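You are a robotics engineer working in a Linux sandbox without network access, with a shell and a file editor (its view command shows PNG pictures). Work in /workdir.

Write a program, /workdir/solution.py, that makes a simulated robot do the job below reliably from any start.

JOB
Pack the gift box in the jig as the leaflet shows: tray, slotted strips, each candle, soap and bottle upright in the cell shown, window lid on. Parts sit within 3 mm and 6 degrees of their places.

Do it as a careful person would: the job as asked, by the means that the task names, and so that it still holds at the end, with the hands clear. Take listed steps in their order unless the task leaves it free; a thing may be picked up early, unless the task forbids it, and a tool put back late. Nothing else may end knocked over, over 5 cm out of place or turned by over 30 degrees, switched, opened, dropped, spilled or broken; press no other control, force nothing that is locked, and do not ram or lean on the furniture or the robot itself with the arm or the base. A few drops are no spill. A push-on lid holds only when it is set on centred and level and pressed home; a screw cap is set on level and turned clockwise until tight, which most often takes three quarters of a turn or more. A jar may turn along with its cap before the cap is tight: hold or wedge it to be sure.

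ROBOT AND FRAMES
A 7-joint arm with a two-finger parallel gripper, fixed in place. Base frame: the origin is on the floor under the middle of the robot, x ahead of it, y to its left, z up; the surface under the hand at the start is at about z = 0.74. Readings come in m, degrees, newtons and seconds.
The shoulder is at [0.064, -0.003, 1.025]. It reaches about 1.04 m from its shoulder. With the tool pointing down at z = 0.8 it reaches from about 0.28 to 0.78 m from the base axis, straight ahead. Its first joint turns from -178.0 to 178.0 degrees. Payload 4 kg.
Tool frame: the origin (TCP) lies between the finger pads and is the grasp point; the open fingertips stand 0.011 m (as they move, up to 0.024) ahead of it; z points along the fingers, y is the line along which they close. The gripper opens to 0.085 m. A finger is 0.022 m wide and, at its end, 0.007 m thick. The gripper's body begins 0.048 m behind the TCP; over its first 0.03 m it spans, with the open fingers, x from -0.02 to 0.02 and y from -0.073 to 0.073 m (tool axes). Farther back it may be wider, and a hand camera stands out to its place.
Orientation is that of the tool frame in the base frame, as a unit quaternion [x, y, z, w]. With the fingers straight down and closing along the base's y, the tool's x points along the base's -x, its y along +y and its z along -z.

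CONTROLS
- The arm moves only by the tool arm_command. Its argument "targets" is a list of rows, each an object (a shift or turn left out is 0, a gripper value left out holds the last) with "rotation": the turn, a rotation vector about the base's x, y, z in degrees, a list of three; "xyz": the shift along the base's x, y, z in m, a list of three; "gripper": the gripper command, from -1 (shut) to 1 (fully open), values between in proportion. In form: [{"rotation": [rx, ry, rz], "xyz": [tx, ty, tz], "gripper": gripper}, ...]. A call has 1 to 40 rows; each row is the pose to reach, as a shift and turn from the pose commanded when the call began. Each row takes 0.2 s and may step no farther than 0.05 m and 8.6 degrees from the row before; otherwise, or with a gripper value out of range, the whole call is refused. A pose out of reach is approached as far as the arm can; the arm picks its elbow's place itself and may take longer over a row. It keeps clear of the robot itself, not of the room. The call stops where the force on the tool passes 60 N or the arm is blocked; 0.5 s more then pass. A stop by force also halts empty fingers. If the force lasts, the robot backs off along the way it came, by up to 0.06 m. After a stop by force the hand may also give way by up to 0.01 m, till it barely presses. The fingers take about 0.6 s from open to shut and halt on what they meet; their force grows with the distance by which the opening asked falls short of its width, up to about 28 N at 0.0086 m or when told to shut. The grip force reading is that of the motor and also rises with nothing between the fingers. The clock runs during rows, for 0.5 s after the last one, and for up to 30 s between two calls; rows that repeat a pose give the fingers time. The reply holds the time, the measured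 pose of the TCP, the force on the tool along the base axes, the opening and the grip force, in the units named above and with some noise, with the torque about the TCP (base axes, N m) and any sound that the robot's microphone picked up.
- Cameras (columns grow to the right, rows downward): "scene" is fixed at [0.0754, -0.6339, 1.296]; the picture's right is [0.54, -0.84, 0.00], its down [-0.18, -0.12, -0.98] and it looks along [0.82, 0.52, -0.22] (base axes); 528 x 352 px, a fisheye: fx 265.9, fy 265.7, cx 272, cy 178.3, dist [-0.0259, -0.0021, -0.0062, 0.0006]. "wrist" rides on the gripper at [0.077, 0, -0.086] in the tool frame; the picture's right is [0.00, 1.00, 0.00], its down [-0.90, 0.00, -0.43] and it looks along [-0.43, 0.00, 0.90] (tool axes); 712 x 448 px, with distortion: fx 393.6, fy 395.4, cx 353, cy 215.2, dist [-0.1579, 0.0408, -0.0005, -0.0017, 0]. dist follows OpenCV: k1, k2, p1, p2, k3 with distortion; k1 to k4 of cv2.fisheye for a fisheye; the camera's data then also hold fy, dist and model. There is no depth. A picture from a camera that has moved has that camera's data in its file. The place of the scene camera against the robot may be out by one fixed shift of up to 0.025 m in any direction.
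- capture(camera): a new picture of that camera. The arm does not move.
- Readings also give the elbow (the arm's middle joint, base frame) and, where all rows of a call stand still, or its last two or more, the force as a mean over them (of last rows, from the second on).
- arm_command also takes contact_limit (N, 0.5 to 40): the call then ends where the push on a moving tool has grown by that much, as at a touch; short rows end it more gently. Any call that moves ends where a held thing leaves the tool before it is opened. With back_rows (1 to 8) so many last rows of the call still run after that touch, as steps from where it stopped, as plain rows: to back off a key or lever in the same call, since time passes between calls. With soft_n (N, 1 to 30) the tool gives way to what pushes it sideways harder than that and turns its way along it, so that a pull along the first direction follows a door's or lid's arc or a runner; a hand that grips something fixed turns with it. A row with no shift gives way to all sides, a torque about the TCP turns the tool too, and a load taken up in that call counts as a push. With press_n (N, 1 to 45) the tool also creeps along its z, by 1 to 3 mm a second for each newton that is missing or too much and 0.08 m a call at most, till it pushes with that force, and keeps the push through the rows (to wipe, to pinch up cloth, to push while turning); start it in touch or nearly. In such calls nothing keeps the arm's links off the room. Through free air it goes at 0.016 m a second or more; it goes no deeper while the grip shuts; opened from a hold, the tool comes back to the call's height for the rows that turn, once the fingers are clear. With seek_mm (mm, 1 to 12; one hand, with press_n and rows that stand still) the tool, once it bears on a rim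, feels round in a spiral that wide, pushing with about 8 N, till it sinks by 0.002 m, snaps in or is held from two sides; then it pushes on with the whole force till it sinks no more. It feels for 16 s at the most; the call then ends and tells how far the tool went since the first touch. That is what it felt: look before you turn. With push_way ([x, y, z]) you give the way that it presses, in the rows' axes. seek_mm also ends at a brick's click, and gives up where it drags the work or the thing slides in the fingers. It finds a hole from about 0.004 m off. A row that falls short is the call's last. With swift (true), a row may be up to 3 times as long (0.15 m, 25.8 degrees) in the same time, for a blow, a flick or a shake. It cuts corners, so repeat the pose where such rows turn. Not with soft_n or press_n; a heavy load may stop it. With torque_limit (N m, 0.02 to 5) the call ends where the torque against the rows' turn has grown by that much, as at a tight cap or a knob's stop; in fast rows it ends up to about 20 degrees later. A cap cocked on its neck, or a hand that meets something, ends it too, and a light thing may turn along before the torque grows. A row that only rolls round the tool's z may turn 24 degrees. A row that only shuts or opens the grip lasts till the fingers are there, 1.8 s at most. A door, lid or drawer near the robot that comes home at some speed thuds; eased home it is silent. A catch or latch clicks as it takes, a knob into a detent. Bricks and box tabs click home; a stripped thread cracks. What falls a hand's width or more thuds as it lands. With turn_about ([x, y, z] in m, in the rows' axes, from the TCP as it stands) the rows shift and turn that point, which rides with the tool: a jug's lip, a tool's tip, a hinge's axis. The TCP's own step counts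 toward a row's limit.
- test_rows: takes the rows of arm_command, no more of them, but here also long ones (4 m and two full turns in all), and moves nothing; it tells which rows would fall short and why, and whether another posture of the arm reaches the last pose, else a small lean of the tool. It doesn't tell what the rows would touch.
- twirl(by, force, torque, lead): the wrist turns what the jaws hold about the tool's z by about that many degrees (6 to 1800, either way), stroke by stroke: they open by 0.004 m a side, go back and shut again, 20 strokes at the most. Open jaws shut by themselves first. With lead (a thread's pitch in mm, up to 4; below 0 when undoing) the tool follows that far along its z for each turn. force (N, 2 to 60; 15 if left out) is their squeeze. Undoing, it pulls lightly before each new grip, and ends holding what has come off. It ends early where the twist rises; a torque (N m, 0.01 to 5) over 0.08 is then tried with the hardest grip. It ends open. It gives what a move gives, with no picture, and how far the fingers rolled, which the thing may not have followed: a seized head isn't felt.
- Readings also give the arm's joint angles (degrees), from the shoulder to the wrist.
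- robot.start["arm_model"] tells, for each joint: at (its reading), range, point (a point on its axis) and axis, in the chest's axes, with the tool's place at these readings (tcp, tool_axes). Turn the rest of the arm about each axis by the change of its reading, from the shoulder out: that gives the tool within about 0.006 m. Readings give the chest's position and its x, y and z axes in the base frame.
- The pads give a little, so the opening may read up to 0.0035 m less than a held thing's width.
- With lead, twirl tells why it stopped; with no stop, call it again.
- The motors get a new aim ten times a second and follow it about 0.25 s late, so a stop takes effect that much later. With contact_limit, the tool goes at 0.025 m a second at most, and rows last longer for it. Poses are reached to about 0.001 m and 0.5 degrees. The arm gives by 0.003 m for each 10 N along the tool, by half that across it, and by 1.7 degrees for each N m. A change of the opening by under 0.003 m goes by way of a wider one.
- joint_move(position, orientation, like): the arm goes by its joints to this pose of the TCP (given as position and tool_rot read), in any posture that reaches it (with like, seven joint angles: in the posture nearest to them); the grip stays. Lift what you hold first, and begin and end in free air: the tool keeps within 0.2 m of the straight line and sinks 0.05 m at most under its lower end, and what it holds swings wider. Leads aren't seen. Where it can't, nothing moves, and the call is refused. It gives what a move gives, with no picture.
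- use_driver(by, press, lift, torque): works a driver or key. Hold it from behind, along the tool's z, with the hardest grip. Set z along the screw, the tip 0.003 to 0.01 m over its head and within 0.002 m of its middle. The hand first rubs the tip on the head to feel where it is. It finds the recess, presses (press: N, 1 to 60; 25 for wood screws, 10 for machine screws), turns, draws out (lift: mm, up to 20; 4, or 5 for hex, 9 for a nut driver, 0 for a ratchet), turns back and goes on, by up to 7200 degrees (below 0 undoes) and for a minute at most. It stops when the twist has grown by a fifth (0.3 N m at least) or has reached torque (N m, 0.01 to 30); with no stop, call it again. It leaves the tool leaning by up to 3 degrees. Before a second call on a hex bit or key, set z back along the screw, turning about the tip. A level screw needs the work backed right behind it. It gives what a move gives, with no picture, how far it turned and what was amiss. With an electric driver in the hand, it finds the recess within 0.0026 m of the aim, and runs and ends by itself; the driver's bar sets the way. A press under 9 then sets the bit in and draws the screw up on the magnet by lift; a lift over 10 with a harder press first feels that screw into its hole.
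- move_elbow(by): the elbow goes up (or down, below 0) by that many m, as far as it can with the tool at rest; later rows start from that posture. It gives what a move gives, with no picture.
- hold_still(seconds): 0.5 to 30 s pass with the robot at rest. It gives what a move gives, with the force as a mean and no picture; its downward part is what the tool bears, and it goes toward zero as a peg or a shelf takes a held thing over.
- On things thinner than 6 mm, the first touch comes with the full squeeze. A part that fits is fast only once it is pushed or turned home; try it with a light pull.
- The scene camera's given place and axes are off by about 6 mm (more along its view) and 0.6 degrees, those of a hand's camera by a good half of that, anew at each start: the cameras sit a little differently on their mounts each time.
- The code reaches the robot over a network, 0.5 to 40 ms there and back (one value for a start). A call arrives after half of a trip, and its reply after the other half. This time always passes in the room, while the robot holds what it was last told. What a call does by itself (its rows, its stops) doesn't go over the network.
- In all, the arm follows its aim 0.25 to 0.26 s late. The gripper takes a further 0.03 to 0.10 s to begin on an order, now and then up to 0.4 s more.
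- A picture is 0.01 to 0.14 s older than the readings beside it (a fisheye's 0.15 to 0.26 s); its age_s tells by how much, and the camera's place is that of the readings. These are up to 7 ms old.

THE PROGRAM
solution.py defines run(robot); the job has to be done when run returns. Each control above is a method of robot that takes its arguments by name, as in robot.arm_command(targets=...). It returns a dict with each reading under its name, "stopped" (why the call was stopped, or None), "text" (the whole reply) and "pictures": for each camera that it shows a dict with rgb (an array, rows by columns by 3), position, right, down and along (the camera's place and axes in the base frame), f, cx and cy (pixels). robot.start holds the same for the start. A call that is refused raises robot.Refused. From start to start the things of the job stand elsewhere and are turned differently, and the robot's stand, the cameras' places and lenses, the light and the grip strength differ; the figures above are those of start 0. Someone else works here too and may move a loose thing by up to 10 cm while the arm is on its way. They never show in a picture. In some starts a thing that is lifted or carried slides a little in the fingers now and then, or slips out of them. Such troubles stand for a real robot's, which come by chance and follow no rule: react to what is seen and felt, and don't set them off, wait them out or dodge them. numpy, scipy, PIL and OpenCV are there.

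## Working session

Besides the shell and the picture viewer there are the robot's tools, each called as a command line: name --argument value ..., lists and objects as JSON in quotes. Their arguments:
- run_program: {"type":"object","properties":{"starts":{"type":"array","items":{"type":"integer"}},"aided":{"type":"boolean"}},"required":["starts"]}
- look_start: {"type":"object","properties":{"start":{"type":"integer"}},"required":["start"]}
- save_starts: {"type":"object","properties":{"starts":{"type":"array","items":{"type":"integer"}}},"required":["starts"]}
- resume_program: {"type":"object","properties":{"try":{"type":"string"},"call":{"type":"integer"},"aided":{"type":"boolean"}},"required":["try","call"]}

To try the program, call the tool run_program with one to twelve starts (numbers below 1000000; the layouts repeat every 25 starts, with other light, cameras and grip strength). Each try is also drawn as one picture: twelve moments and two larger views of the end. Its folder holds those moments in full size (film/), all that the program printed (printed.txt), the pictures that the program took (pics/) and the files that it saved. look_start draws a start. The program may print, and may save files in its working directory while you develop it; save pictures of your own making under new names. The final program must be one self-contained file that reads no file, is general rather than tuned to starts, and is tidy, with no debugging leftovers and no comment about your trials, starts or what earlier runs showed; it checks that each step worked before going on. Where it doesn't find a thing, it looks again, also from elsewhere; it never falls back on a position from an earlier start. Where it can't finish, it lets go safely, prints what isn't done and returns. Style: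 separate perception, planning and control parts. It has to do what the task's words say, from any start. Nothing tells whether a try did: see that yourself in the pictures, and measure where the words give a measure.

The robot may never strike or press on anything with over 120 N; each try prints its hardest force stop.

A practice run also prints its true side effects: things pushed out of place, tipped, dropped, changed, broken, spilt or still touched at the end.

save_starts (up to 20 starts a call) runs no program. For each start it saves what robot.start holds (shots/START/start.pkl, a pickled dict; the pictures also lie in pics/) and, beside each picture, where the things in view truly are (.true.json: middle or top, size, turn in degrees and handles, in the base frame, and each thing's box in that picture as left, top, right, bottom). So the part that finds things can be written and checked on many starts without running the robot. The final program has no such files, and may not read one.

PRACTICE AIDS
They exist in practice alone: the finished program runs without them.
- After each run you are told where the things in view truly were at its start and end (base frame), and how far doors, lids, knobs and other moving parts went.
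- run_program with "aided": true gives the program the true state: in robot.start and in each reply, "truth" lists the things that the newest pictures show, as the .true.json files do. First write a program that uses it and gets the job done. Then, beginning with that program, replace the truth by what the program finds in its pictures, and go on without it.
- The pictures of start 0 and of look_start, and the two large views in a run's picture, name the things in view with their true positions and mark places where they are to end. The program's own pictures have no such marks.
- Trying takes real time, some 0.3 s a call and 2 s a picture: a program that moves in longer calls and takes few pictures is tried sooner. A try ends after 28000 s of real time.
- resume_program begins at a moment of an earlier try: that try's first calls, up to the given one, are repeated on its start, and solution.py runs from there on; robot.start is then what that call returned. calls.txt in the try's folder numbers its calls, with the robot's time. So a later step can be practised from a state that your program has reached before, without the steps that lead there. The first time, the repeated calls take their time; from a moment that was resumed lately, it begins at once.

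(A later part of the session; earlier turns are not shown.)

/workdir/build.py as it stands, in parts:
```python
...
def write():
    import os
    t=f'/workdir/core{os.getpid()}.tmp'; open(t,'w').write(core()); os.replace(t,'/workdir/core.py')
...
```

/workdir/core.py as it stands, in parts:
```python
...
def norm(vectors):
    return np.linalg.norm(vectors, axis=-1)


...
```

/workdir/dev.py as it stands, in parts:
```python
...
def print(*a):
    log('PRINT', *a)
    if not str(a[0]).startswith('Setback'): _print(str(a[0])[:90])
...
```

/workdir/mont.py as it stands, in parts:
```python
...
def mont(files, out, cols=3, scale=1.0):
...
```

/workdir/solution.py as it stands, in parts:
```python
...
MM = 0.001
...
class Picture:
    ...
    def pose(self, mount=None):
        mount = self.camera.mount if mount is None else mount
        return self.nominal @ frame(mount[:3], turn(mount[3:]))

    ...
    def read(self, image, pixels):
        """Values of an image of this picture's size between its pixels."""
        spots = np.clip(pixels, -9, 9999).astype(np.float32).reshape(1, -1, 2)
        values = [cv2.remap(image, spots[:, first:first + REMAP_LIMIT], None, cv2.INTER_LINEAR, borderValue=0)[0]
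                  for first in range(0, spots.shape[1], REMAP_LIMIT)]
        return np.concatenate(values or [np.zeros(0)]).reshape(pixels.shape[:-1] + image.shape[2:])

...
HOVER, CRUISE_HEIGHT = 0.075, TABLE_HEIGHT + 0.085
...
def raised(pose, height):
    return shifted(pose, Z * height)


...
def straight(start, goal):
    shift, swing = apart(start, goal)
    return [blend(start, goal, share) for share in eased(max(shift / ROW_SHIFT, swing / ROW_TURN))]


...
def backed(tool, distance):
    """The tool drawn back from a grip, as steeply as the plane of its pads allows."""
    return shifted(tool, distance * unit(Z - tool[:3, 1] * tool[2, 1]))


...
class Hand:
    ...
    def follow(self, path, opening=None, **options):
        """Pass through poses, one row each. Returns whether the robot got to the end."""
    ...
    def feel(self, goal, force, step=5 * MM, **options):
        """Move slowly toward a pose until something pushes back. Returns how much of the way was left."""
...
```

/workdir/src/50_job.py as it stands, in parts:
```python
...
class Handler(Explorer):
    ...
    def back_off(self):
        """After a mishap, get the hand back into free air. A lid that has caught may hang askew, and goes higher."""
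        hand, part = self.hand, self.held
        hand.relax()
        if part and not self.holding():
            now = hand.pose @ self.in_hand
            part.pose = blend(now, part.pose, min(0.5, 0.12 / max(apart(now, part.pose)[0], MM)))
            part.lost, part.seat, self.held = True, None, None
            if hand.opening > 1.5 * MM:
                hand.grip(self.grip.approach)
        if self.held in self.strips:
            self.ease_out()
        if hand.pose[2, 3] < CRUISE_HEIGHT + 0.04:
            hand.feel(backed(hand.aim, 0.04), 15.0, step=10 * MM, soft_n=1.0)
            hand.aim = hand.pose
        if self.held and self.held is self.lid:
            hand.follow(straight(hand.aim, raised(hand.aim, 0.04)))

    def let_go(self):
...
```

```bash
cd /workdir && python3 - <<'E'
p='src/50_job.py'; s=open(p).read()
old='''        if hand.pose[2, 3] < CRUISE_HEIGHT + 0.04:
            hand.feel(backed(hand.aim, 0.04), 15.0, step=10 * MM, soft_n=1.0)
            hand.aim = hand.pose
        if self.held and self.held is self.lid:
            hand.follow(straight(hand.aim, raised(hand.aim, 0.04)))
'''
new='''        with_lid = self.held is not None and self.held is self.lid
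        if with_lid or hand.pose[2, 3] < CRUISE_HEIGHT + 0.04:
            hand.feel(backed(hand.aim, 0.04), 15.0, step=10 * MM, soft_n=1.0)
            hand.aim = hand.pose
        if with_lid:
            hand.follow(straight(hand.aim, raised(hand.aim, 0.04)))
'''
assert old in s
open(p,'w').write(s.replace(old,new))
E
cp -r src src_v7 && python3 build.py final && python3 -c "import ast;ast.parse(open('solution.py').read())" && wc -l solution.py && cat tr.sh
```

```text
2568 solution.py
#!/bin/bash
# troubles of a run
for d in /workdir/runs/$1_start*; do echo "== ${d##*/}: $(grep -h 'TROUBLE\|Error' $d/log.txt | grep -v 'raise ' | sed 's/TROUBLE //; s/pack_//g; s/; the commanded.*one//' | cut -c1-${2:-90} | uniq -c | sed 's/^ *//' | head -${3:-8} | tr '\n' '|')"; done
```

run_program --starts '[150,151,152,153,154,155,156,157,158,159,160,161]'

```text
start 150: the program ran to its end; ended at 993 s after 611 calls; force stops 0; side effects: none; picture: runs/065_start150/film.png
truly, at the start (base frame, m): kraft tray middle [0.694, -0.23, 0.766], turned -82.0 degrees; long strip middle [0.505, 0.478, 0.762], turned -92.0 degrees; long strip middle [0.538, 0.477, 0.762], turned -92.0 degrees; short strip middle [0.407, 0.482, 0.762], turned -92.0 degrees; short strip middle [0.44, 0.481, 0.762], turned -92.0 degrees; short strip middle [0.472, 0.48, 0.762], turned -92.0 degrees; green candle middle [0.552, -0.036, 0.77], turned 55.0 degrees; oil bottle middle [0.39, -0.304, 0.776], turned -119.0 degrees; pink soap middle [0.499, -0.154, 0.773], turned 57.0 degrees; green candle middle [0.518, -0.381, 0.766], turned -50.0 degrees; oil bottle middle [0.454, -0.22, 0.776], turned -3.0 degrees; pink soap middle [0.398, 0.216, 0.767], turned 58.0 degrees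; green candle middle [0.361, -0.231, 0.769], turned -121.0 degrees; oil bottle middle [0.403, -0.378, 0.77], turned 72.0 degrees; pink soap middle [0.738, -0.001, 0.759], turned 179.0 degrees; green candle middle [0.408, -0.152, 0.772], turned -90.0 degrees
truly, at the end (base frame, m): kraft tray middle [0.582, 0.138, 0.774], turned -90.0 degrees; long strip middle [0.556, 0.139, 0.776], turned -90.0 degrees; long strip middle [0.609, 0.139, 0.776], turned -90.0 degrees; short strip middle [0.583, 0.086, 0.776], turned -180.0 degrees; short strip middle [0.583, 0.138, 0.776], turned -180.0 degrees; short strip middle [0.583, 0.192, 0.776], turned 0.0 degrees; green candle middle [0.583, 0.112, 0.784], turned 72.0 degrees; oil bottle middle [0.582, 0.218, 0.788], turned -59.0 degrees; pink soap middle [0.634, 0.218, 0.785], turned 101.0 degrees; green candle middle [0.636, 0.166, 0.784], turned 37.0 degrees; oil bottle middle [0.529, 0.164, 0.788], turned 41.0 degrees; pink soap middle [0.582, 0.164, 0.785], turned 29.0 degrees; green candle middle [0.529, 0.058, 0.784], turned -76.0 degrees; oil bottle middle [0.636, 0.111, 0.788], turned 132.0 degrees; pink soap middle [0.529, 0.112, 0.785], turned 29.0 degrees; green candle middle [0.528, 0.218, 0.784], turned -45.0 degrees
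Setback while putting the tray into the jig: the tray does not go in.
Setback while setting in strip 3: a move ended early (stopped in row 8: the held thing left the tool; the commanded pose is now the measured one).
Setback while setting in strip 3: the short strip could not be grasped where it was.
Setback while setting in strip 3: the short strip could not be grasped where it was.
Setback while setting in strip 4: a move ended early (stopped in row 15: the held thing left the tool; the commanded pose is now the measured one).
Setback while filling row 3, column 3: a move ended early (stopped in row 8: the held thing left the tool; the commanded pose is now the measured one).
The gift box is packed.

start 151: the program ran to its end; ended at 634 s after 430 calls; force stops 0; side effects: none; picture: runs/065_start151/film.png
truly, at the start (base frame, m): kraft tray middle [0.678, -0.136, 0.766], turned -90.0 degrees; long strip middle [0.5, 0.484, 0.762], turned -88.0 degrees; long strip middle [0.533, 0.485, 0.762], turned -88.0 degrees; short strip middle [0.401, 0.481, 0.762], turned -88.0 degrees; short strip middle [0.434, 0.482, 0.762], turned -88.0 degrees; short strip middle [0.467, 0.483, 0.762], turned -88.0 degrees; green candle middle [0.429, 0.179, 0.766], turned 19.0 degrees; oil bottle middle [0.555, -0.155, 0.776], turned 165.0 degrees; pink soap middle [0.545, -0.224, 0.773], turned -89.0 degrees; green candle middle [0.484, -0.162, 0.772], turned 107.0 degrees; oil bottle middle [0.421, -0.319, 0.77], turned -131.0 degrees; pink soap middle [0.425, 0.098, 0.767], turned 98.0 degrees; green candle middle [0.373, -0.169, 0.769], turned -96.0 degrees; oil bottle middle [0.615, -0.293, 0.773], turned -20.0 degrees; pink soap middle [0.347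, 0.138, 0.767], turned -63.0 degrees; green candle middle [0.494, -0.33, 0.766], turned 88.0 degrees
truly, at the end (base frame, m): kraft tray middle [0.58, 0.188, 0.774], turned -90.0 degrees; long strip middle [0.554, 0.188, 0.776], turned -90.0 degrees; long strip middle [0.607, 0.189, 0.776], turned -90.0 degrees; short strip middle [0.58, 0.136, 0.776], turned 180.0 degrees; short strip middle [0.581, 0.189, 0.776], turned -180.0 degrees; short strip middle [0.581, 0.242, 0.776], turned 180.0 degrees; green candle middle [0.527, 0.268, 0.784], turned 19.0 degrees; oil bottle middle [0.581, 0.269, 0.788], turned -150.0 degrees; pink soap middle [0.579, 0.214, 0.785], turned -101.0 degrees; green candle middle [0.58, 0.162, 0.784], turned -118.0 degrees; oil bottle middle [0.633, 0.162, 0.788], turned -71.0 degrees; pink soap middle [0.633, 0.108, 0.785], turned 99.0 degrees; green candle middle [0.527, 0.109, 0.784], turned -51.0 degrees; oil bottle middle [0.579, 0.109, 0.788], turned 10.0 degrees; pink soap middle [0.634, 0.268, 0.785], turned -63.0 degrees; green candle middle [0.633, 0.214, 0.784], turned 179.0 degrees
Setback while putting the tray into the jig: a move ended early (stopped in row 7: the held thing left the tool; the commanded pose is now the measured one).
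The gift box is packed.

start 152: the program ran to its end; ended at 606 s after 390 calls; force stops 0; side effects: none; picture: runs/065_start152/film.png
truly, at the start (base frame, m): kraft tray middle [0.768, -0.137, 0.766], turned -90.0 degrees; long strip middle [0.603, 0.524, 0.762], turned -93.0 degrees; long strip middle [0.636, 0.523, 0.762], turned -93.0 degrees; short strip middle [0.504, 0.529, 0.762], turned -93.0 degrees; short strip middle [0.537, 0.528, 0.762], turned -93.0 degrees; short strip middle [0.57, 0.526, 0.762], turned -93.0 degrees; green candle middle [0.566, -0.154, 0.772], turned 89.0 degrees; oil bottle middle [0.57, -0.102, 0.776], turned -90.0 degrees; pink soap middle [0.493, 0.074, 0.767], turned 123.0 degrees; green candle middle [0.488, -0.273, 0.772], turned -90.0 degrees; oil bottle middle [0.513, 0.168, 0.77], turned -19.0 degrees; pink soap middle [0.748, -0.324, 0.767], turned 64.0 degrees; green candle middle [0.533, -0.334, 0.766], turned 85.0 degrees; oil bottle middle [0.608, -0.327, 0.77], turned -155.0 degrees; pink soap middle [0.504, 0.013, 0.771], turned -56.0 degrees; green candle middle [0.502, -0.166, 0.772], turned -117.0 degrees
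truly, at the end (base frame, m): kraft tray middle [0.679, 0.187, 0.774], turned -90.0 degrees; long strip middle [0.653, 0.187, 0.776], turned -90.0 degrees; long strip middle [0.706, 0.187, 0.776], turned -90.0 degrees; short strip middle [0.68, 0.133, 0.776], turned -180.0 degrees; short strip middle [0.68, 0.187, 0.776], turned 180.0 degrees; short strip middle [0.68, 0.24, 0.776], turned -180.0 degrees; green candle middle [0.626, 0.107, 0.784], turned 119.0 degrees; oil bottle middle [0.68, 0.108, 0.788], turned -75.0 degrees; pink soap middle [0.732, 0.108, 0.785], turned 123.0 degrees; green candle middle [0.626, 0.268, 0.784], turned -30.0 degrees; oil bottle middle [0.679, 0.267, 0.788], turned -19.0 degrees; pink soap middle [0.625, 0.16, 0.785], turned 79.0 degrees; green candle middle [0.68, 0.16, 0.784], turned -125.0 degrees; oil bottle middle [0.732, 0.161, 0.788], turned -109.0 degrees; pink soap middle [0.679, 0.215, 0.785], turned -12.0 degrees; green candle middle [0.732, 0.214, 0.784], turned -117.0 degrees
The gift box is packed.

start 153: the program ran to its end; ended at 649 s after 460 calls; force stops 0; side effects: none; picture: runs/065_start153/film.png
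truly, at the start (base frame, m): kraft tray middle [0.66, 0.276, 0.766], turned -26.0 degrees; long strip middle [0.033, 0.605, 0.762], turned -47.0 degrees; long strip middle [0.057, 0.628, 0.762], turned -47.0 degrees; short strip middle [-0.04, 0.538, 0.762], turned -47.0 degrees; short strip middle [-0.016, 0.56, 0.762], turned -47.0 degrees; short strip middle [0.009, 0.583, 0.762], turned -47.0 degrees; green candle middle [0.557, -0.049, 0.766], turned -172.0 degrees; oil bottle middle [0.381, 0.059, 0.773], turned -137.0 degrees; pink soap middle [0.39, 0.137, 0.773], turned -38.0 degrees; green candle middle [0.47, -0.02, 0.77], turned 128.0 degrees; oil bottle middle [0.359, 0.241, 0.774], turned 173.0 degrees; pink soap middle [0.476, 0.151, 0.773], turned -125.0 degrees; green candle middle [0.303, 0.138, 0.769], turned 22.0 degrees; oil bottle middle [0.6, 0.021, 0.77], turned -79.0 degrees; pink soap middle [0.157, 0.338, 0.767], turned -17.0 degrees; green candle middle [0.229, 0.282, 0.766], turned 101.0 degrees
truly, at the end (base frame, m): kraft tray middle [0.311, 0.438, 0.774], turned -45.0 degrees; long strip middle [0.292, 0.42, 0.776], turned -45.0 degrees; long strip middle [0.33, 0.457, 0.776], turned -45.0 degrees; short strip middle [0.348, 0.401, 0.776], turned -135.0 degrees; short strip middle [0.311, 0.438, 0.776], turned -135.0 degrees; short strip middle [0.274, 0.476, 0.776], turned -135.0 degrees; green candle middle [0.218, 0.457, 0.784], turned -97.0 degrees; oil bottle middle [0.256, 0.42, 0.788], turned -77.0 degrees; pink soap middle [0.293, 0.531, 0.785], turned 7.0 degrees; green candle middle [0.33, 0.419, 0.784], turned -172.0 degrees; oil bottle middle [0.367, 0.381, 0.788], turned -171.0 degrees; pink soap middle [0.404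, 0.419, 0.785], turned -96.0 degrees; green candle middle [0.329, 0.344, 0.784], turned 34.0 degrees; oil bottle middle [0.367, 0.456, 0.788], turned -19.0 degrees; pink soap middle [0.292, 0.382, 0.785], turned -32.0 degrees; green candle middle [0.33, 0.493, 0.784], turned 131.0 degrees
The gift box is packed.

start 154: the program ran to its end; ended at 792 s after 536 calls; force stops 0; side effects: none; picture: runs/065_start154/film.png
truly, at the start (base frame, m): kraft tray middle [0.708, 0.371, 0.766], turned -132.0 degrees; long strip middle [0.078, 0.639, 0.762], turned -41.0 degrees; long strip middle [0.1, 0.664, 0.762], turned -41.0 degrees; short strip middle [0.013, 0.565, 0.762], turned -41.0 degrees; short strip middle [0.035, 0.59, 0.762], turned -41.0 degrees; short strip middle [0.056, 0.615, 0.762], turned -41.0 degrees; green candle middle [0.349, 0.233, 0.769], turned 177.0 degrees; oil bottle middle [0.299, 0.288, 0.77], turned -165.0 degrees; pink soap middle [0.646, 0.016, 0.767], turned -123.0 degrees; green candle middle [0.395, 0.163, 0.772], turned -20.0 degrees; oil bottle middle [0.2, 0.289, 0.77], turned 113.0 degrees; pink soap middle [0.572, 0.492, 0.767], turned -159.0 degrees; green candle middle [0.431, 0.091, 0.77], turned -132.0 degrees; oil bottle middle [0.703, 0.148, 0.773], turned -149.0 degrees; pink soap middle [0.21, 0.392, 0.767], turned 179.0 degrees; green candle middle [0.603, -0.028, 0.766], turned -126.0 degrees
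truly, at the end (base frame, m): kraft tray middle [0.347, 0.473, 0.774], turned -45.0 degrees; long strip middle [0.329, 0.454, 0.776], turned -45.0 degrees; long strip middle [0.366, 0.491, 0.776], turned -45.0 degrees; short strip middle [0.386, 0.435, 0.776], turned -135.0 degrees; short strip middle [0.348, 0.472, 0.776], turned -135.0 degrees; short strip middle [0.31, 0.51, 0.776], turned -135.0 degrees; green candle middle [0.254, 0.491, 0.784], turned -153.0 degrees; oil bottle middle [0.404, 0.492, 0.788], turned -164.0 degrees; pink soap middle [0.33, 0.49, 0.785], turned -78.0 degrees; green candle middle [0.367, 0.454, 0.784], turned 9.0 degrees; oil bottle middle [0.292, 0.529, 0.788], turned 114.0 degrees; pink soap middle [0.33, 0.415, 0.785], turned -160.0 degrees; green candle middle [0.366, 0.378, 0.784], turned -146.0 degrees; oil bottle middle [0.292, 0.452, 0.788], turned -116.0 degrees; pink soap middle [0.329, 0.566, 0.785], turned 179.0 degrees; green candle middle [0.366, 0.529, 0.784], turned -36.0 degrees
Setback while setting in strip 2: a move ended early (stopped in row 8: the held thing left the tool; the commanded pose is now the measured one).
Setback while filling row 3, column 2: a move ended early (stopped in row 14: the held thing left the tool; the commanded pose is now the measured one).
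The gift box is packed.

start 155: the program ran to its end; ended at 609 s after 406 calls; force stops 0; side effects: none; picture: runs/065_start155/film.png
truly, at the start (base frame, m): kraft tray middle [0.677, 0.334, 0.766], turned -46.0 degrees; long strip middle [0.103, 0.681, 0.762], turned -51.0 degrees; long strip middle [0.129, 0.701, 0.762], turned -51.0 degrees; short strip middle [0.026, 0.618, 0.762], turned -51.0 degrees; short strip middle [0.052, 0.639, 0.762], turned -51.0 degrees; short strip middle [0.078, 0.66, 0.762], turned -51.0 degrees; green candle middle [0.239, 0.399, 0.766], turned -60.0 degrees; oil bottle middle [0.541, 0.251, 0.776], turned -95.0 degrees; pink soap middle [0.603, 0.215, 0.773], turned -46.0 degrees; green candle middle [0.636, 0.167, 0.772], turned 44.0 degrees; oil bottle middle [0.434, 0.152, 0.774], turned -158.0 degrees; pink soap middle [0.596, 0.519, 0.767], turned -67.0 degrees; green candle middle [0.777, 0.147, 0.766], turned 64.0 degrees; oil bottle middle [0.611, 0.065, 0.774], turned -167.0 degrees; pink soap middle [0.424, 0.277, 0.773], turned 0.0 degrees; green candle middle [0.341, 0.327, 0.766], turned 143.0 degrees
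truly, at the end (base frame, m): kraft tray middle [0.382, 0.508, 0.774], turned -45.0 degrees; long strip middle [0.364, 0.489, 0.776], turned -45.0 degrees; long strip middle [0.401, 0.526, 0.776], turned -45.0 degrees; short strip middle [0.42, 0.469, 0.776], turned -135.0 degrees; short strip middle [0.383, 0.507, 0.776], turned -135.0 degrees; short strip middle [0.345, 0.546, 0.776], turned -135.0 degrees; green candle middle [0.288, 0.526, 0.784], turned -60.0 degrees; oil bottle middle [0.439, 0.525, 0.788], turned -65.0 degrees; pink soap middle [0.363, 0.526, 0.785], turned -47.0 degrees; green candle middle [0.4, 0.488, 0.784], turned 133.0 degrees; oil bottle middle [0.44, 0.451, 0.788], turned -127.0 degrees; pink soap middle [0.363, 0.451, 0.785], turned -53.0 degrees; green candle middle [0.4, 0.413, 0.784], turned 108.0 degrees; oil bottle middle [0.326, 0.565, 0.788], turned -107.0 degrees; pink soap middle [0.365, 0.601, 0.785], turned 30.0 degrees; green candle middle [0.401, 0.564, 0.784], turned -172.0 degrees
The gift box is packed.

start 156: the program ran to its end; ended at 628 s after 425 calls; force stops 0; side effects: none; picture: runs/065_start156/film.png
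truly, at the start (base frame, m): kraft tray middle [0.605, 0.27, 0.766], turned -45.0 degrees; long strip middle [0.046, 0.593, 0.762], turned -44.0 degrees; long strip middle [0.069, 0.617, 0.762], turned -44.0 degrees; short strip middle [-0.022, 0.522, 0.762], turned -44.0 degrees; short strip middle [0.0, 0.546, 0.762], turned -44.0 degrees; short strip middle [0.023, 0.569, 0.762], turned -44.0 degrees; green candle middle [0.653, 0.015, 0.766], turned -80.0 degrees; oil bottle middle [0.28, 0.197, 0.77], turned -135.0 degrees; pink soap middle [0.38, 0.137, 0.773], turned -53.0 degrees; green candle middle [0.496, -0.019, 0.772], turned -127.0 degrees; oil bottle middle [0.183, 0.316, 0.77], turned -127.0 degrees; pink soap middle [0.466, 0.346, 0.771], turned 131.0 degrees; green candle middle [0.537, 0.074, 0.772], turned -139.0 degrees; oil bottle middle [0.593, -0.046, 0.77], turned 90.0 degrees; pink soap middle [0.472, 0.508, 0.767], turned 171.0 degrees; green candle middle [0.414, 0.058, 0.772], turned -3.0 degrees
truly, at the end (base frame, m): kraft tray middle [0.311, 0.437, 0.774], turned -45.0 degrees; long strip middle [0.292, 0.419, 0.776], turned -45.0 degrees; long strip middle [0.33, 0.457, 0.776], turned -45.0 degrees; short strip middle [0.348, 0.401, 0.776], turned -135.0 degrees; short strip middle [0.312, 0.438, 0.776], turned -135.0 degrees; short strip middle [0.274, 0.476, 0.776], turned -135.0 degrees; green candle middle [0.331, 0.493, 0.784], turned -21.0 degrees; oil bottle middle [0.368, 0.456, 0.788], turned -119.0 degrees; pink soap middle [0.294, 0.531, 0.785], turned -8.0 degrees; green candle middle [0.33, 0.419, 0.784], turned -67.0 degrees; oil bottle middle [0.367, 0.381, 0.788], turned -142.0 degrees; pink soap middle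 [0.292, 0.381, 0.785], turned 128.0 degrees; green candle middle [0.217, 0.455, 0.784], turned -80.0 degrees; oil bottle middle [0.255, 0.493, 0.788], turned 165.0 degrees; pink soap middle [0.406, 0.417, 0.785], turned 172.0 degrees; green candle middle [0.331, 0.342, 0.784], turned 27.0 degrees
Setback while filling row 1, column 2: the fingers missed the candle.
The gift box is packed.

start 157: the program ran to its end; ended at 667 s after 449 calls; force stops 0; side effects: none; picture: runs/065_start157/film.png
truly, at the start (base frame, m): kraft tray middle [0.668, -0.087, 0.766], turned -90.0 degrees; long strip middle [0.502, 0.558, 0.762], turned -90.0 degrees; long strip middle [0.535, 0.558, 0.762], turned -90.0 degrees; short strip middle [0.403, 0.558, 0.762], turned -90.0 degrees; short strip middle [0.436, 0.558, 0.762], turned -90.0 degrees; short strip middle [0.469, 0.558, 0.762], turned -90.0 degrees; green candle middle [0.54, -0.051, 0.772], turned -19.0 degrees; oil bottle middle [0.425, -0.056, 0.776], turned -2.0 degrees; pink soap middle [0.404, 0.015, 0.773], turned 80.0 degrees; green candle middle [0.632, -0.24, 0.769], turned 95.0 degrees; oil bottle middle [0.47, 0.018, 0.776], turned -90.0 degrees; pink soap middle [0.531, 0.034, 0.773], turned -140.0 degrees; green candle middle [0.412, 0.097, 0.766], turned -22.0 degrees; oil bottle middle [0.464, -0.298, 0.77], turned -173.0 degrees; pink soap middle [0.416, 0.276, 0.767], turned 147.0 degrees; green candle middle [0.529, -0.183, 0.772], turned 109.0 degrees
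truly, at the end (base frame, m): kraft tray middle [0.58, 0.237, 0.774], turned -90.0 degrees; long strip middle [0.554, 0.237, 0.776], turned -90.0 degrees; long strip middle [0.607, 0.237, 0.776], turned -90.0 degrees; short strip middle [0.58, 0.184, 0.776], turned 180.0 degrees; short strip middle [0.58, 0.237, 0.776], turned 180.0 degrees; short strip middle [0.581, 0.29, 0.776], turned 180.0 degrees; green candle middle [0.526, 0.317, 0.784], turned 27.0 degrees; oil bottle middle [0.633, 0.211, 0.788], turned 28.0 degrees; pink soap middle [0.634, 0.317, 0.785], turned 109.0 degrees; green candle middle [0.527, 0.157, 0.784], turned 167.0 degrees; oil bottle middle [0.58, 0.317, 0.788], turned -60.0 degrees; pink soap middle [0.58, 0.263, 0.785], turned -124.0 degrees; green candle middle [0.633, 0.264, 0.784], turned -22.0 degrees; oil bottle middle [0.581, 0.158, 0.788], turned -113.0 degrees; pink soap middle [0.528, 0.211, 0.785], turned 132.0 degrees; green candle middle [0.58, 0.211, 0.784], turned 154.0 degrees
Setback while filling row 3, column 4: the fingers missed the candle.
The gift box is packed.

start 158: the program ran to its end; ended at 575 s after 385 calls; force stops 0; side effects: none; picture: runs/065_start158/film.png
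truly, at the start (base frame, m): kraft tray middle [0.598, 0.348, 0.766], turned -44.0 degrees; long strip middle [0.034, 0.68, 0.762], turned -42.0 degrees; long strip middle [0.056, 0.704, 0.762], turned -42.0 degrees; short strip middle [-0.033, 0.607, 0.762], turned -42.0 degrees; short strip middle [-0.011, 0.631, 0.762], turned -42.0 degrees; short strip middle [0.011, 0.655, 0.762], turned -42.0 degrees; green candle middle [0.307, 0.203, 0.769], turned -176.0 degrees; oil bottle middle [0.362, 0.281, 0.776], turned 145.0 degrees; pink soap middle [0.379, 0.172, 0.773], turned -145.0 degrees; green candle middle [0.518, 0.235, 0.772], turned -117.0 degrees; oil bottle middle [0.161, 0.436, 0.77], turned 15.0 degrees; pink soap middle [0.493, 0.552, 0.767], turned -167.0 degrees; green candle middle [0.597, 0.049, 0.766], turned -35.0 degrees; pink soap middle [0.428, 0.322, 0.773], turned -44.0 degrees; green candle middle [0.624, 0.125, 0.766], turned 125.0 degrees; oil bottle middle [0.265, 0.314, 0.77], turned -58.0 degrees
truly, at the end (base frame, m): kraft tray middle [0.312, 0.507, 0.774], turned -45.0 degrees; long strip middle [0.293, 0.488, 0.776], turned -45.0 degrees; long strip middle [0.33, 0.526, 0.776], turned -45.0 degrees; short strip middle [0.349, 0.469, 0.776], turned -135.0 degrees; short strip middle [0.312, 0.507, 0.776], turned -135.0 degrees; short strip middle [0.274, 0.545, 0.776], turned -135.0 degrees; green candle middle [0.33, 0.412, 0.784], turned -174.0 degrees; oil bottle middle [0.368, 0.45, 0.788], turned 160.0 degrees; pink soap middle [0.406, 0.488, 0.785], turned -115.0 degrees; green candle middle [0.33, 0.487, 0.784], turned -117.0 degrees; oil bottle middle [0.256, 0.488, 0.788], turned 1.0 degrees; pink soap middle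 [0.292, 0.45, 0.785], turned -152.0 degrees; green candle middle [0.217, 0.526, 0.784], turned 40.0 degrees; oil bottle middle [0.368, 0.525, 0.788], turned -100.0 degrees; pink soap middle [0.293, 0.601, 0.785], turned -14.0 degrees; green candle middle [0.33, 0.563, 0.784], turned 170.0 degrees
The gift box is packed.

start 159: the program ran to its end; ended at 709 s after 470 calls; force stops 0; side effects: none; picture: runs/065_start159/film.png
truly, at the start (base frame, m): kraft tray middle [0.64, 0.305, 0.766], turned -45.0 degrees; long strip middle [0.065, 0.639, 0.762], turned -47.0 degrees; long strip middle [0.089, 0.661, 0.762], turned -47.0 degrees; short strip middle [-0.007, 0.571, 0.762], turned -47.0 degrees; short strip middle [0.017, 0.593, 0.762], turned -47.0 degrees; short strip middle [0.041, 0.616, 0.762], turned -47.0 degrees; green candle middle [0.219, 0.328, 0.766], turned -129.0 degrees; oil bottle middle [0.518, 0.221, 0.776], turned 60.0 degrees; pink soap middle [0.317, 0.192, 0.77], turned -113.0 degrees; green candle middle [0.787, 0.167, 0.766], turned -156.0 degrees; oil bottle middle [0.468, 0.049, 0.774], turned 55.0 degrees; pink soap middle [0.583, -0.008, 0.767], turned 132.0 degrees; green candle middle [0.506, 0.132, 0.772], turned 31.0 degrees; oil bottle middle [0.652, 0.032, 0.77], turned 163.0 degrees; pink soap middle [0.424, 0.257, 0.773], turned 96.0 degrees; green candle middle [0.575, 0.148, 0.772], turned 60.0 degrees
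truly, at the end (base frame, m): kraft tray middle [0.345, 0.472, 0.774], turned 135.0 degrees; long strip middle [0.326, 0.453, 0.776], turned -45.0 degrees; long strip middle [0.364, 0.491, 0.776], turned -45.0 degrees; short strip middle [0.382, 0.435, 0.776], turned -135.0 degrees; short strip middle [0.345, 0.472, 0.776], turned -135.0 degrees; short strip middle [0.307, 0.51, 0.776], turned -135.0 degrees; green candle middle [0.25, 0.491, 0.784], turned -129.0 degrees; oil bottle middle [0.401, 0.491, 0.788], turned 90.0 degrees; pink soap middle [0.326, 0.415, 0.785], turned -159.0 degrees; green candle middle [0.363, 0.377, 0.784], turned -156.0 degrees; oil bottle middle [0.288, 0.452, 0.788], turned 115.0 degrees; pink soap middle [0.438, 0.453, 0.785], turned 177.0 degrees; green candle middle [0.363, 0.528, 0.784], turned 105.0 degrees; oil bottle middle [0.4, 0.416, 0.788], turned -152.0 degrees; pink soap middle [0.326, 0.565, 0.785], turned 126.0 degrees; green candle middle [0.363, 0.453, 0.784], turned 104.0 degrees
Setback while putting the tray into the jig: the fingers missed the tray.
Setback while putting the tray into the jig: the tray does not go in.
The gift box is packed.

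start 160: the program ran to its end; ended at 663 s after 423 calls; force stops 0; side effects: none; picture: runs/065_start160/film.png
truly, at the start (base frame, m): kraft tray middle [0.669, 0.281, 0.766], turned -45.0 degrees; long strip middle [0.128, 0.611, 0.762], turned -41.0 degrees; long strip middle [0.149, 0.635, 0.762], turned -41.0 degrees; short strip middle [0.062, 0.536, 0.762], turned -41.0 degrees; short strip middle [0.084, 0.561, 0.762], turned -41.0 degrees; short strip middle [0.106, 0.586, 0.762], turned -41.0 degrees; green candle middle [0.547, 0.123, 0.772], turned 125.0 degrees; oil bottle middle [0.273, 0.298, 0.77], turned 125.0 degrees; pink soap middle [0.76, 0.107, 0.767], turned -45.0 degrees; green candle middle [0.56, 0.022, 0.772], turned -45.0 degrees; oil bottle middle [0.428, 0.078, 0.77], turned 50.0 degrees; pink soap middle [0.464, 0.211, 0.773], turned 61.0 degrees; green candle middle [0.481, 0.03, 0.769], turned 52.0 degrees; oil bottle middle [0.561, 0.203, 0.776], turned -176.0 degrees; pink soap middle [0.474, 0.576, 0.767], turned 154.0 degrees; green candle middle [0.69, 0.011, 0.766], turned -48.0 degrees
truly, at the end (base frame, m): kraft tray middle [0.383, 0.436, 0.774], turned -45.0 degrees; long strip middle [0.365, 0.418, 0.776], turned -45.0 degrees; long strip middle [0.402, 0.456, 0.776], turned -45.0 degrees; short strip middle [0.422, 0.399, 0.776], turned -135.0 degrees; short strip middle [0.384, 0.437, 0.776], turned -135.0 degrees; short strip middle [0.346, 0.475, 0.776], turned 45.0 degrees; green candle middle [0.401, 0.418, 0.784], turned 173.0 degrees; oil bottle middle [0.327, 0.492, 0.788], turned 125.0 degrees; pink soap middle [0.364, 0.379, 0.785], turned -30.0 degrees; green candle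 middle [0.401, 0.493, 0.784], turned 1.0 degrees; oil bottle middle [0.439, 0.455, 0.788], turned 79.0 degrees; pink soap middle [0.476, 0.419, 0.785], turned 82.0 degrees; green candle middle [0.403, 0.342, 0.784], turned 52.0 degrees; oil bottle middle [0.44, 0.38, 0.788], turned -160.0 degrees; pink soap middle [0.364, 0.456, 0.785], turned 139.0 degrees; green candle middle [0.29, 0.455, 0.784], turned 11.0 degrees
Setback while filling row 1, column 2: the fingers missed the candle.
Setback while filling row 1, column 4: a move ended early (stopped in row 9: the held thing left the tool; the commanded pose is now the measured one).
Setback while filling row 1, column 4: a move ended early (stopped in row 9: the held thing left the tool; the commanded pose is now the measured one).
The gift box is packed.

start 161: the program ran to its end; ended at 708 s after 470 calls; force stops 0; side effects: none; picture: runs/065_start161/film.png
truly, at the start (base frame, m): kraft tray middle [0.692, -0.156, 0.766], turned 77.0 degrees; long strip middle [0.502, 0.558, 0.762], turned -90.0 degrees; long strip middle [0.535, 0.558, 0.762], turned -90.0 degrees; short strip middle [0.403, 0.558, 0.762], turned -90.0 degrees; short strip middle [0.436, 0.558, 0.762], turned -90.0 degrees; short strip middle [0.469, 0.558, 0.762], turned -90.0 degrees; green candle middle [0.364, 0.006, 0.769], turned 165.0 degrees; oil bottle middle [0.537, 0.026, 0.776], turned -154.0 degrees; pink soap middle [0.532, -0.122, 0.773], turned -90.0 degrees; green candle middle [0.468, -0.06, 0.772], turned -161.0 degrees; oil bottle middle [0.387, 0.141, 0.77], turned -162.0 degrees; pink soap middle [0.694, 0.051, 0.773], turned -146.0 degrees; green candle middle [0.381, -0.13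, 0.772], turned -78.0 degrees; oil bottle middle [0.391, -0.261, 0.77], turned -99.0 degrees; pink soap middle [0.42, 0.264, 0.767], turned 122.0 degrees; green candle middle [0.456, 0.002, 0.772], turned 10.0 degrees
truly, at the end (base frame, m): kraft tray middle [0.58, 0.237, 0.774], turned 90.0 degrees; long strip middle [0.554, 0.237, 0.776], turned -90.0 degrees; long strip middle [0.607, 0.237, 0.776], turned -90.0 degrees; short strip middle [0.58, 0.184, 0.776], turned 180.0 degrees; short strip middle [0.581, 0.237, 0.776], turned 180.0 degrees; short strip middle [0.581, 0.29, 0.776], turned 180.0 degrees; green candle middle [0.527, 0.159, 0.784], turned -165.0 degrees; oil bottle middle [0.634, 0.213, 0.788], turned -139.0 degrees; pink soap middle [0.633, 0.318, 0.785], turned -45.0 degrees; green candle middle [0.579, 0.211, 0.784], turned -86.0 degrees; oil bottle middle [0.526, 0.264, 0.788], turned -150.0 degrees; pink soap middle [0.528, 0.211, 0.785], turned -116.0 degrees; green candle middle [0.634, 0.264, 0.784], turned -2.0 degrees; oil bottle middle [0.581, 0.158, 0.788], turned -39.0 degrees; pink soap middle [0.58, 0.264, 0.785], turned 77.0 degrees; green candle middle [0.528, 0.318, 0.784], turned 24.0 degrees
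Setback while putting the tray into the jig: the tray does not go in.
Setback while filling row 1, column 3: a move ended early (stopped in row 7: the held thing left the tool; the commanded pose is now the measured one).
The gift box is packed.
```

```bash
cd /workdir && ls runs/065_start150 runs/065_start150/film && cat t34.py | head -40 && cat mont.py
```

```text
runs/065_start150:
calls.txt
film
film.png
pics
printed.txt
solution.py

runs/065_start150/film:
00_0s.png
01_38s.png
02_76s.png
03_114s.png
04_159s.png
05_229s.png
06_361s.png
07_501s.png
08_649s.png
09_762s.png
10_892s.png
11_993s.png
import pickle,glob,sys,numpy as np
from core import *
for d in sorted(glob.glob(f'runs/{sys.argv[1]}_start*')):
    try: S=pickle.load(open(d+'/shots.pkl','rb'))
    except Exception as e: continue
    o=[]
    for s in S:
        G=[f for f in s.get('fits',[]) if f[3]=='refit_in_cell']
        if len(G)!=1: continue
        k,g,r,_=G[0]
        t=s['tag']; m='' if t=='pack_good' else 'N' if t.endswith('centre_good') else 'C' if t=='check_goods' else '?'
        o.append(m+k[0]+('--' if r is None else '(%.1f,%.1f)'%tuple(((r[:3,3]-g[:3,3])@s['tR'][:,:2])*1000)))
    print(d[-3:],' '.join(o))
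import sys, cv2, numpy as np
def mont(files, out, cols=3, scale=1.0):
    ims=[cv2.imread(f) if isinstance(f,str) else f for f in files]
    ims=[cv2.resize(i,None,fx=scale,fy=scale,interpolation=cv2.INTER_AREA if scale<1 else cv2.INTER_CUBIC) for i in ims]
    h=max(i.shape[0] for i in ims); w=max(i.shape[1] for i in ims)
    rows=(len(ims)+cols-1)//cols
    M=np.zeros((rows*h,cols*w,3),np.uint8)
    for k,i in enumerate(ims):
        M[k//cols*h:k//cols*h+i.shape[0],k%cols*w:k%cols*w+i.shape[1]]=i
    cv2.imwrite(out,M)
if __name__=='__main__':
    mont(sys.argv[4:],sys.argv[1],int(sys.argv[2]),float(sys.argv[3]))
```

View /workdir/runs/065_start150/film.png

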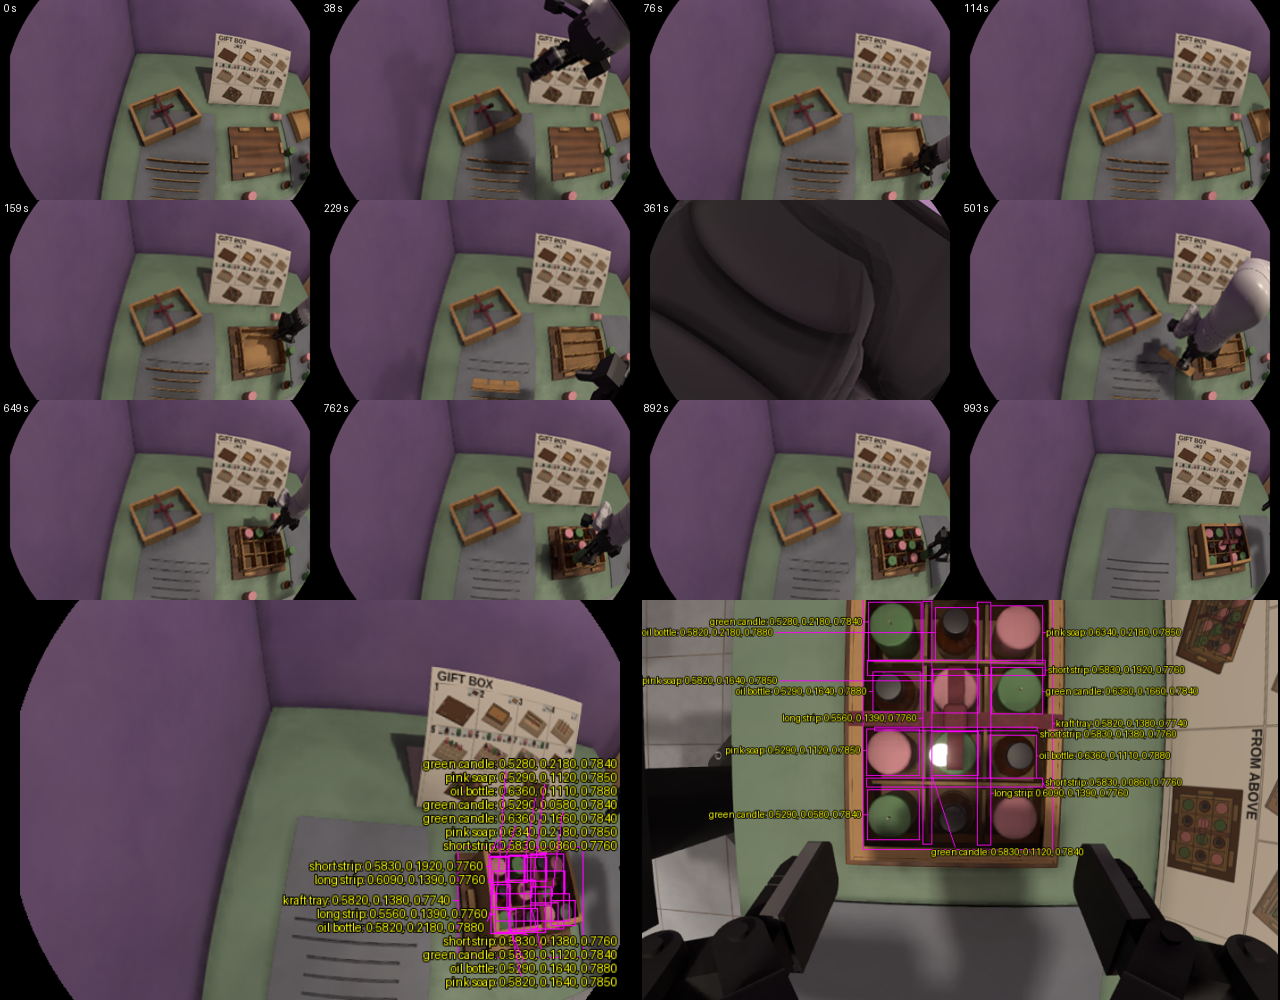

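```bash
cd /workdir && cat > t42.py <<'E'
import numpy as np
D={
150:((.582,.138,-90),[(.583,.112),(.582,.218),(.634,.218),(.636,.166),(.529,.164),(.582,.164),(.529,.058),(.636,.111),(.529,.112),(.528,.218)]),
151:((.58,.188,-90),[(.527,.268),(.581,.269),(.579,.214),(.58,.162),(.633,.162),(.633,.108),(.527,.109),(.579,.109),(.634,.268),(.633,.214)]),
152:((.679,.187,-90),[(.626,.107),(.68,.108),(.732,.108),(.626,.268),(.679,.267),(.625,.16),(.68,.16),(.732,.161),(.679,.215),(.732,.214)]),
153:((.311,.438,-45),[(.218,.457),(.256,.42),(.293,.531),(.33,.419),(.367,.381),(.404,.419),(.329,.344),(.367,.456),(.292,.382),(.33,.493)]),
154:((.347,.473,-45),[(.254,.491),(.404,.492),(.33,.49),(.367,.454),(.292,.529),(.33,.415),(.366,.378),(.292,.452),(.329,.566),(.366,.529)]),
155:((.382,.508,-45),[(.288,.526),(.439,.525),(.363,.526),(.4,.488),(.44,.451),(.363,.451),(.4,.413),(.326,.565),(.365,.601),(.401,.564)]),
156:((.311,.437,-45),[(.331,.493),(.368,.456),(.294,.531),(.33,.419),(.367,.381),(.292,.381),(.217,.455),(.255,.493),(.406,.417),(.331,.342)]),
157:((.58,.237,-90),[(.526,.317),(.633,.211),(.634,.317),(.527,.157),(.58,.317),(.58,.263),(.633,.264),(.581,.158),(.528,.211),(.58,.211)]),
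158:((.312,.507,-45),[(.33,.412),(.368,.45),(.406,.488),(.33,.487),(.256,.488),(.292,.45),(.217,.526),(.368,.525),(.293,.601),(.33,.563)]),
159:((.345,.472,135),[(.25,.491),(.401,.491),(.326,.415),(.363,.377),(.288,.452),(.438,.453),(.363,.528),(.4,.416),(.326,.565),(.363,.453)]),
160:((.383,.436,-45),[(.401,.418),(.327,.492),(.364,.379),(.401,.493),(.439,.455),(.476,.419),(.403,.342),(.44,.38),(.364,.456),(.29,.455)]),
161:((.58,.237,90),[(.527,.159),(.634,.213),(.633,.318),(.579,.211),(.526,.264),(.528,.211),(.634,.264),(.581,.158),(.58,.264),(.528,.318)]),
}
def check(D):
  for s,((x,y,a),G) in D.items():
    a=np.radians(a); R=np.array([[np.cos(a),-np.sin(a)],[np.sin(a),np.cos(a)]])
    C=np.array([(u,v) for u in(-.0795,-.0265,.0265,.0795) for v in(-.053,0,.053)])@R.T+(x,y)
    e=[np.linalg.norm(C-g,axis=1).min()*1000 for g in G]
    print(s,'max %.1f mean %.1f'%(max(e),np.mean(e)))
if __name__=='__main__': check(D)
E
python3 t42.py
python3 - <<'E'
import cv2,glob
from mont import mont
ims=[]
for d in sorted(glob.glob('/workdir/runs/065_start*')):
    f=sorted(glob.glob(d+'/pics/*wrist.png'))[-1]
    i=cv2.imread(f); i=cv2.convertScaleAbs(i,alpha=min(2.0,110/i.mean()))
    cv2.putText(i,d[-3:],(10,40),0,1.2,(0,255,255),2); ims.append(i)
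mont(ims,'/workdir/v/end065.png',3,0.75)
E
```

```text
150 max 1.8 mean 0.9
151 max 1.8 mean 0.8
152 max 1.5 mean 0.9
153 max 1.4 mean 0.8
154 max 2.6 mean 1.5
155 max 2.0 mean 1.2
156 max 1.8 mean 1.0
157 max 1.1 mean 0.7
158 max 1.5 mean 0.9
159 max 1.5 mean 1.0
160 max 1.9 mean 1.0
161 max 2.7 mean 1.4
```

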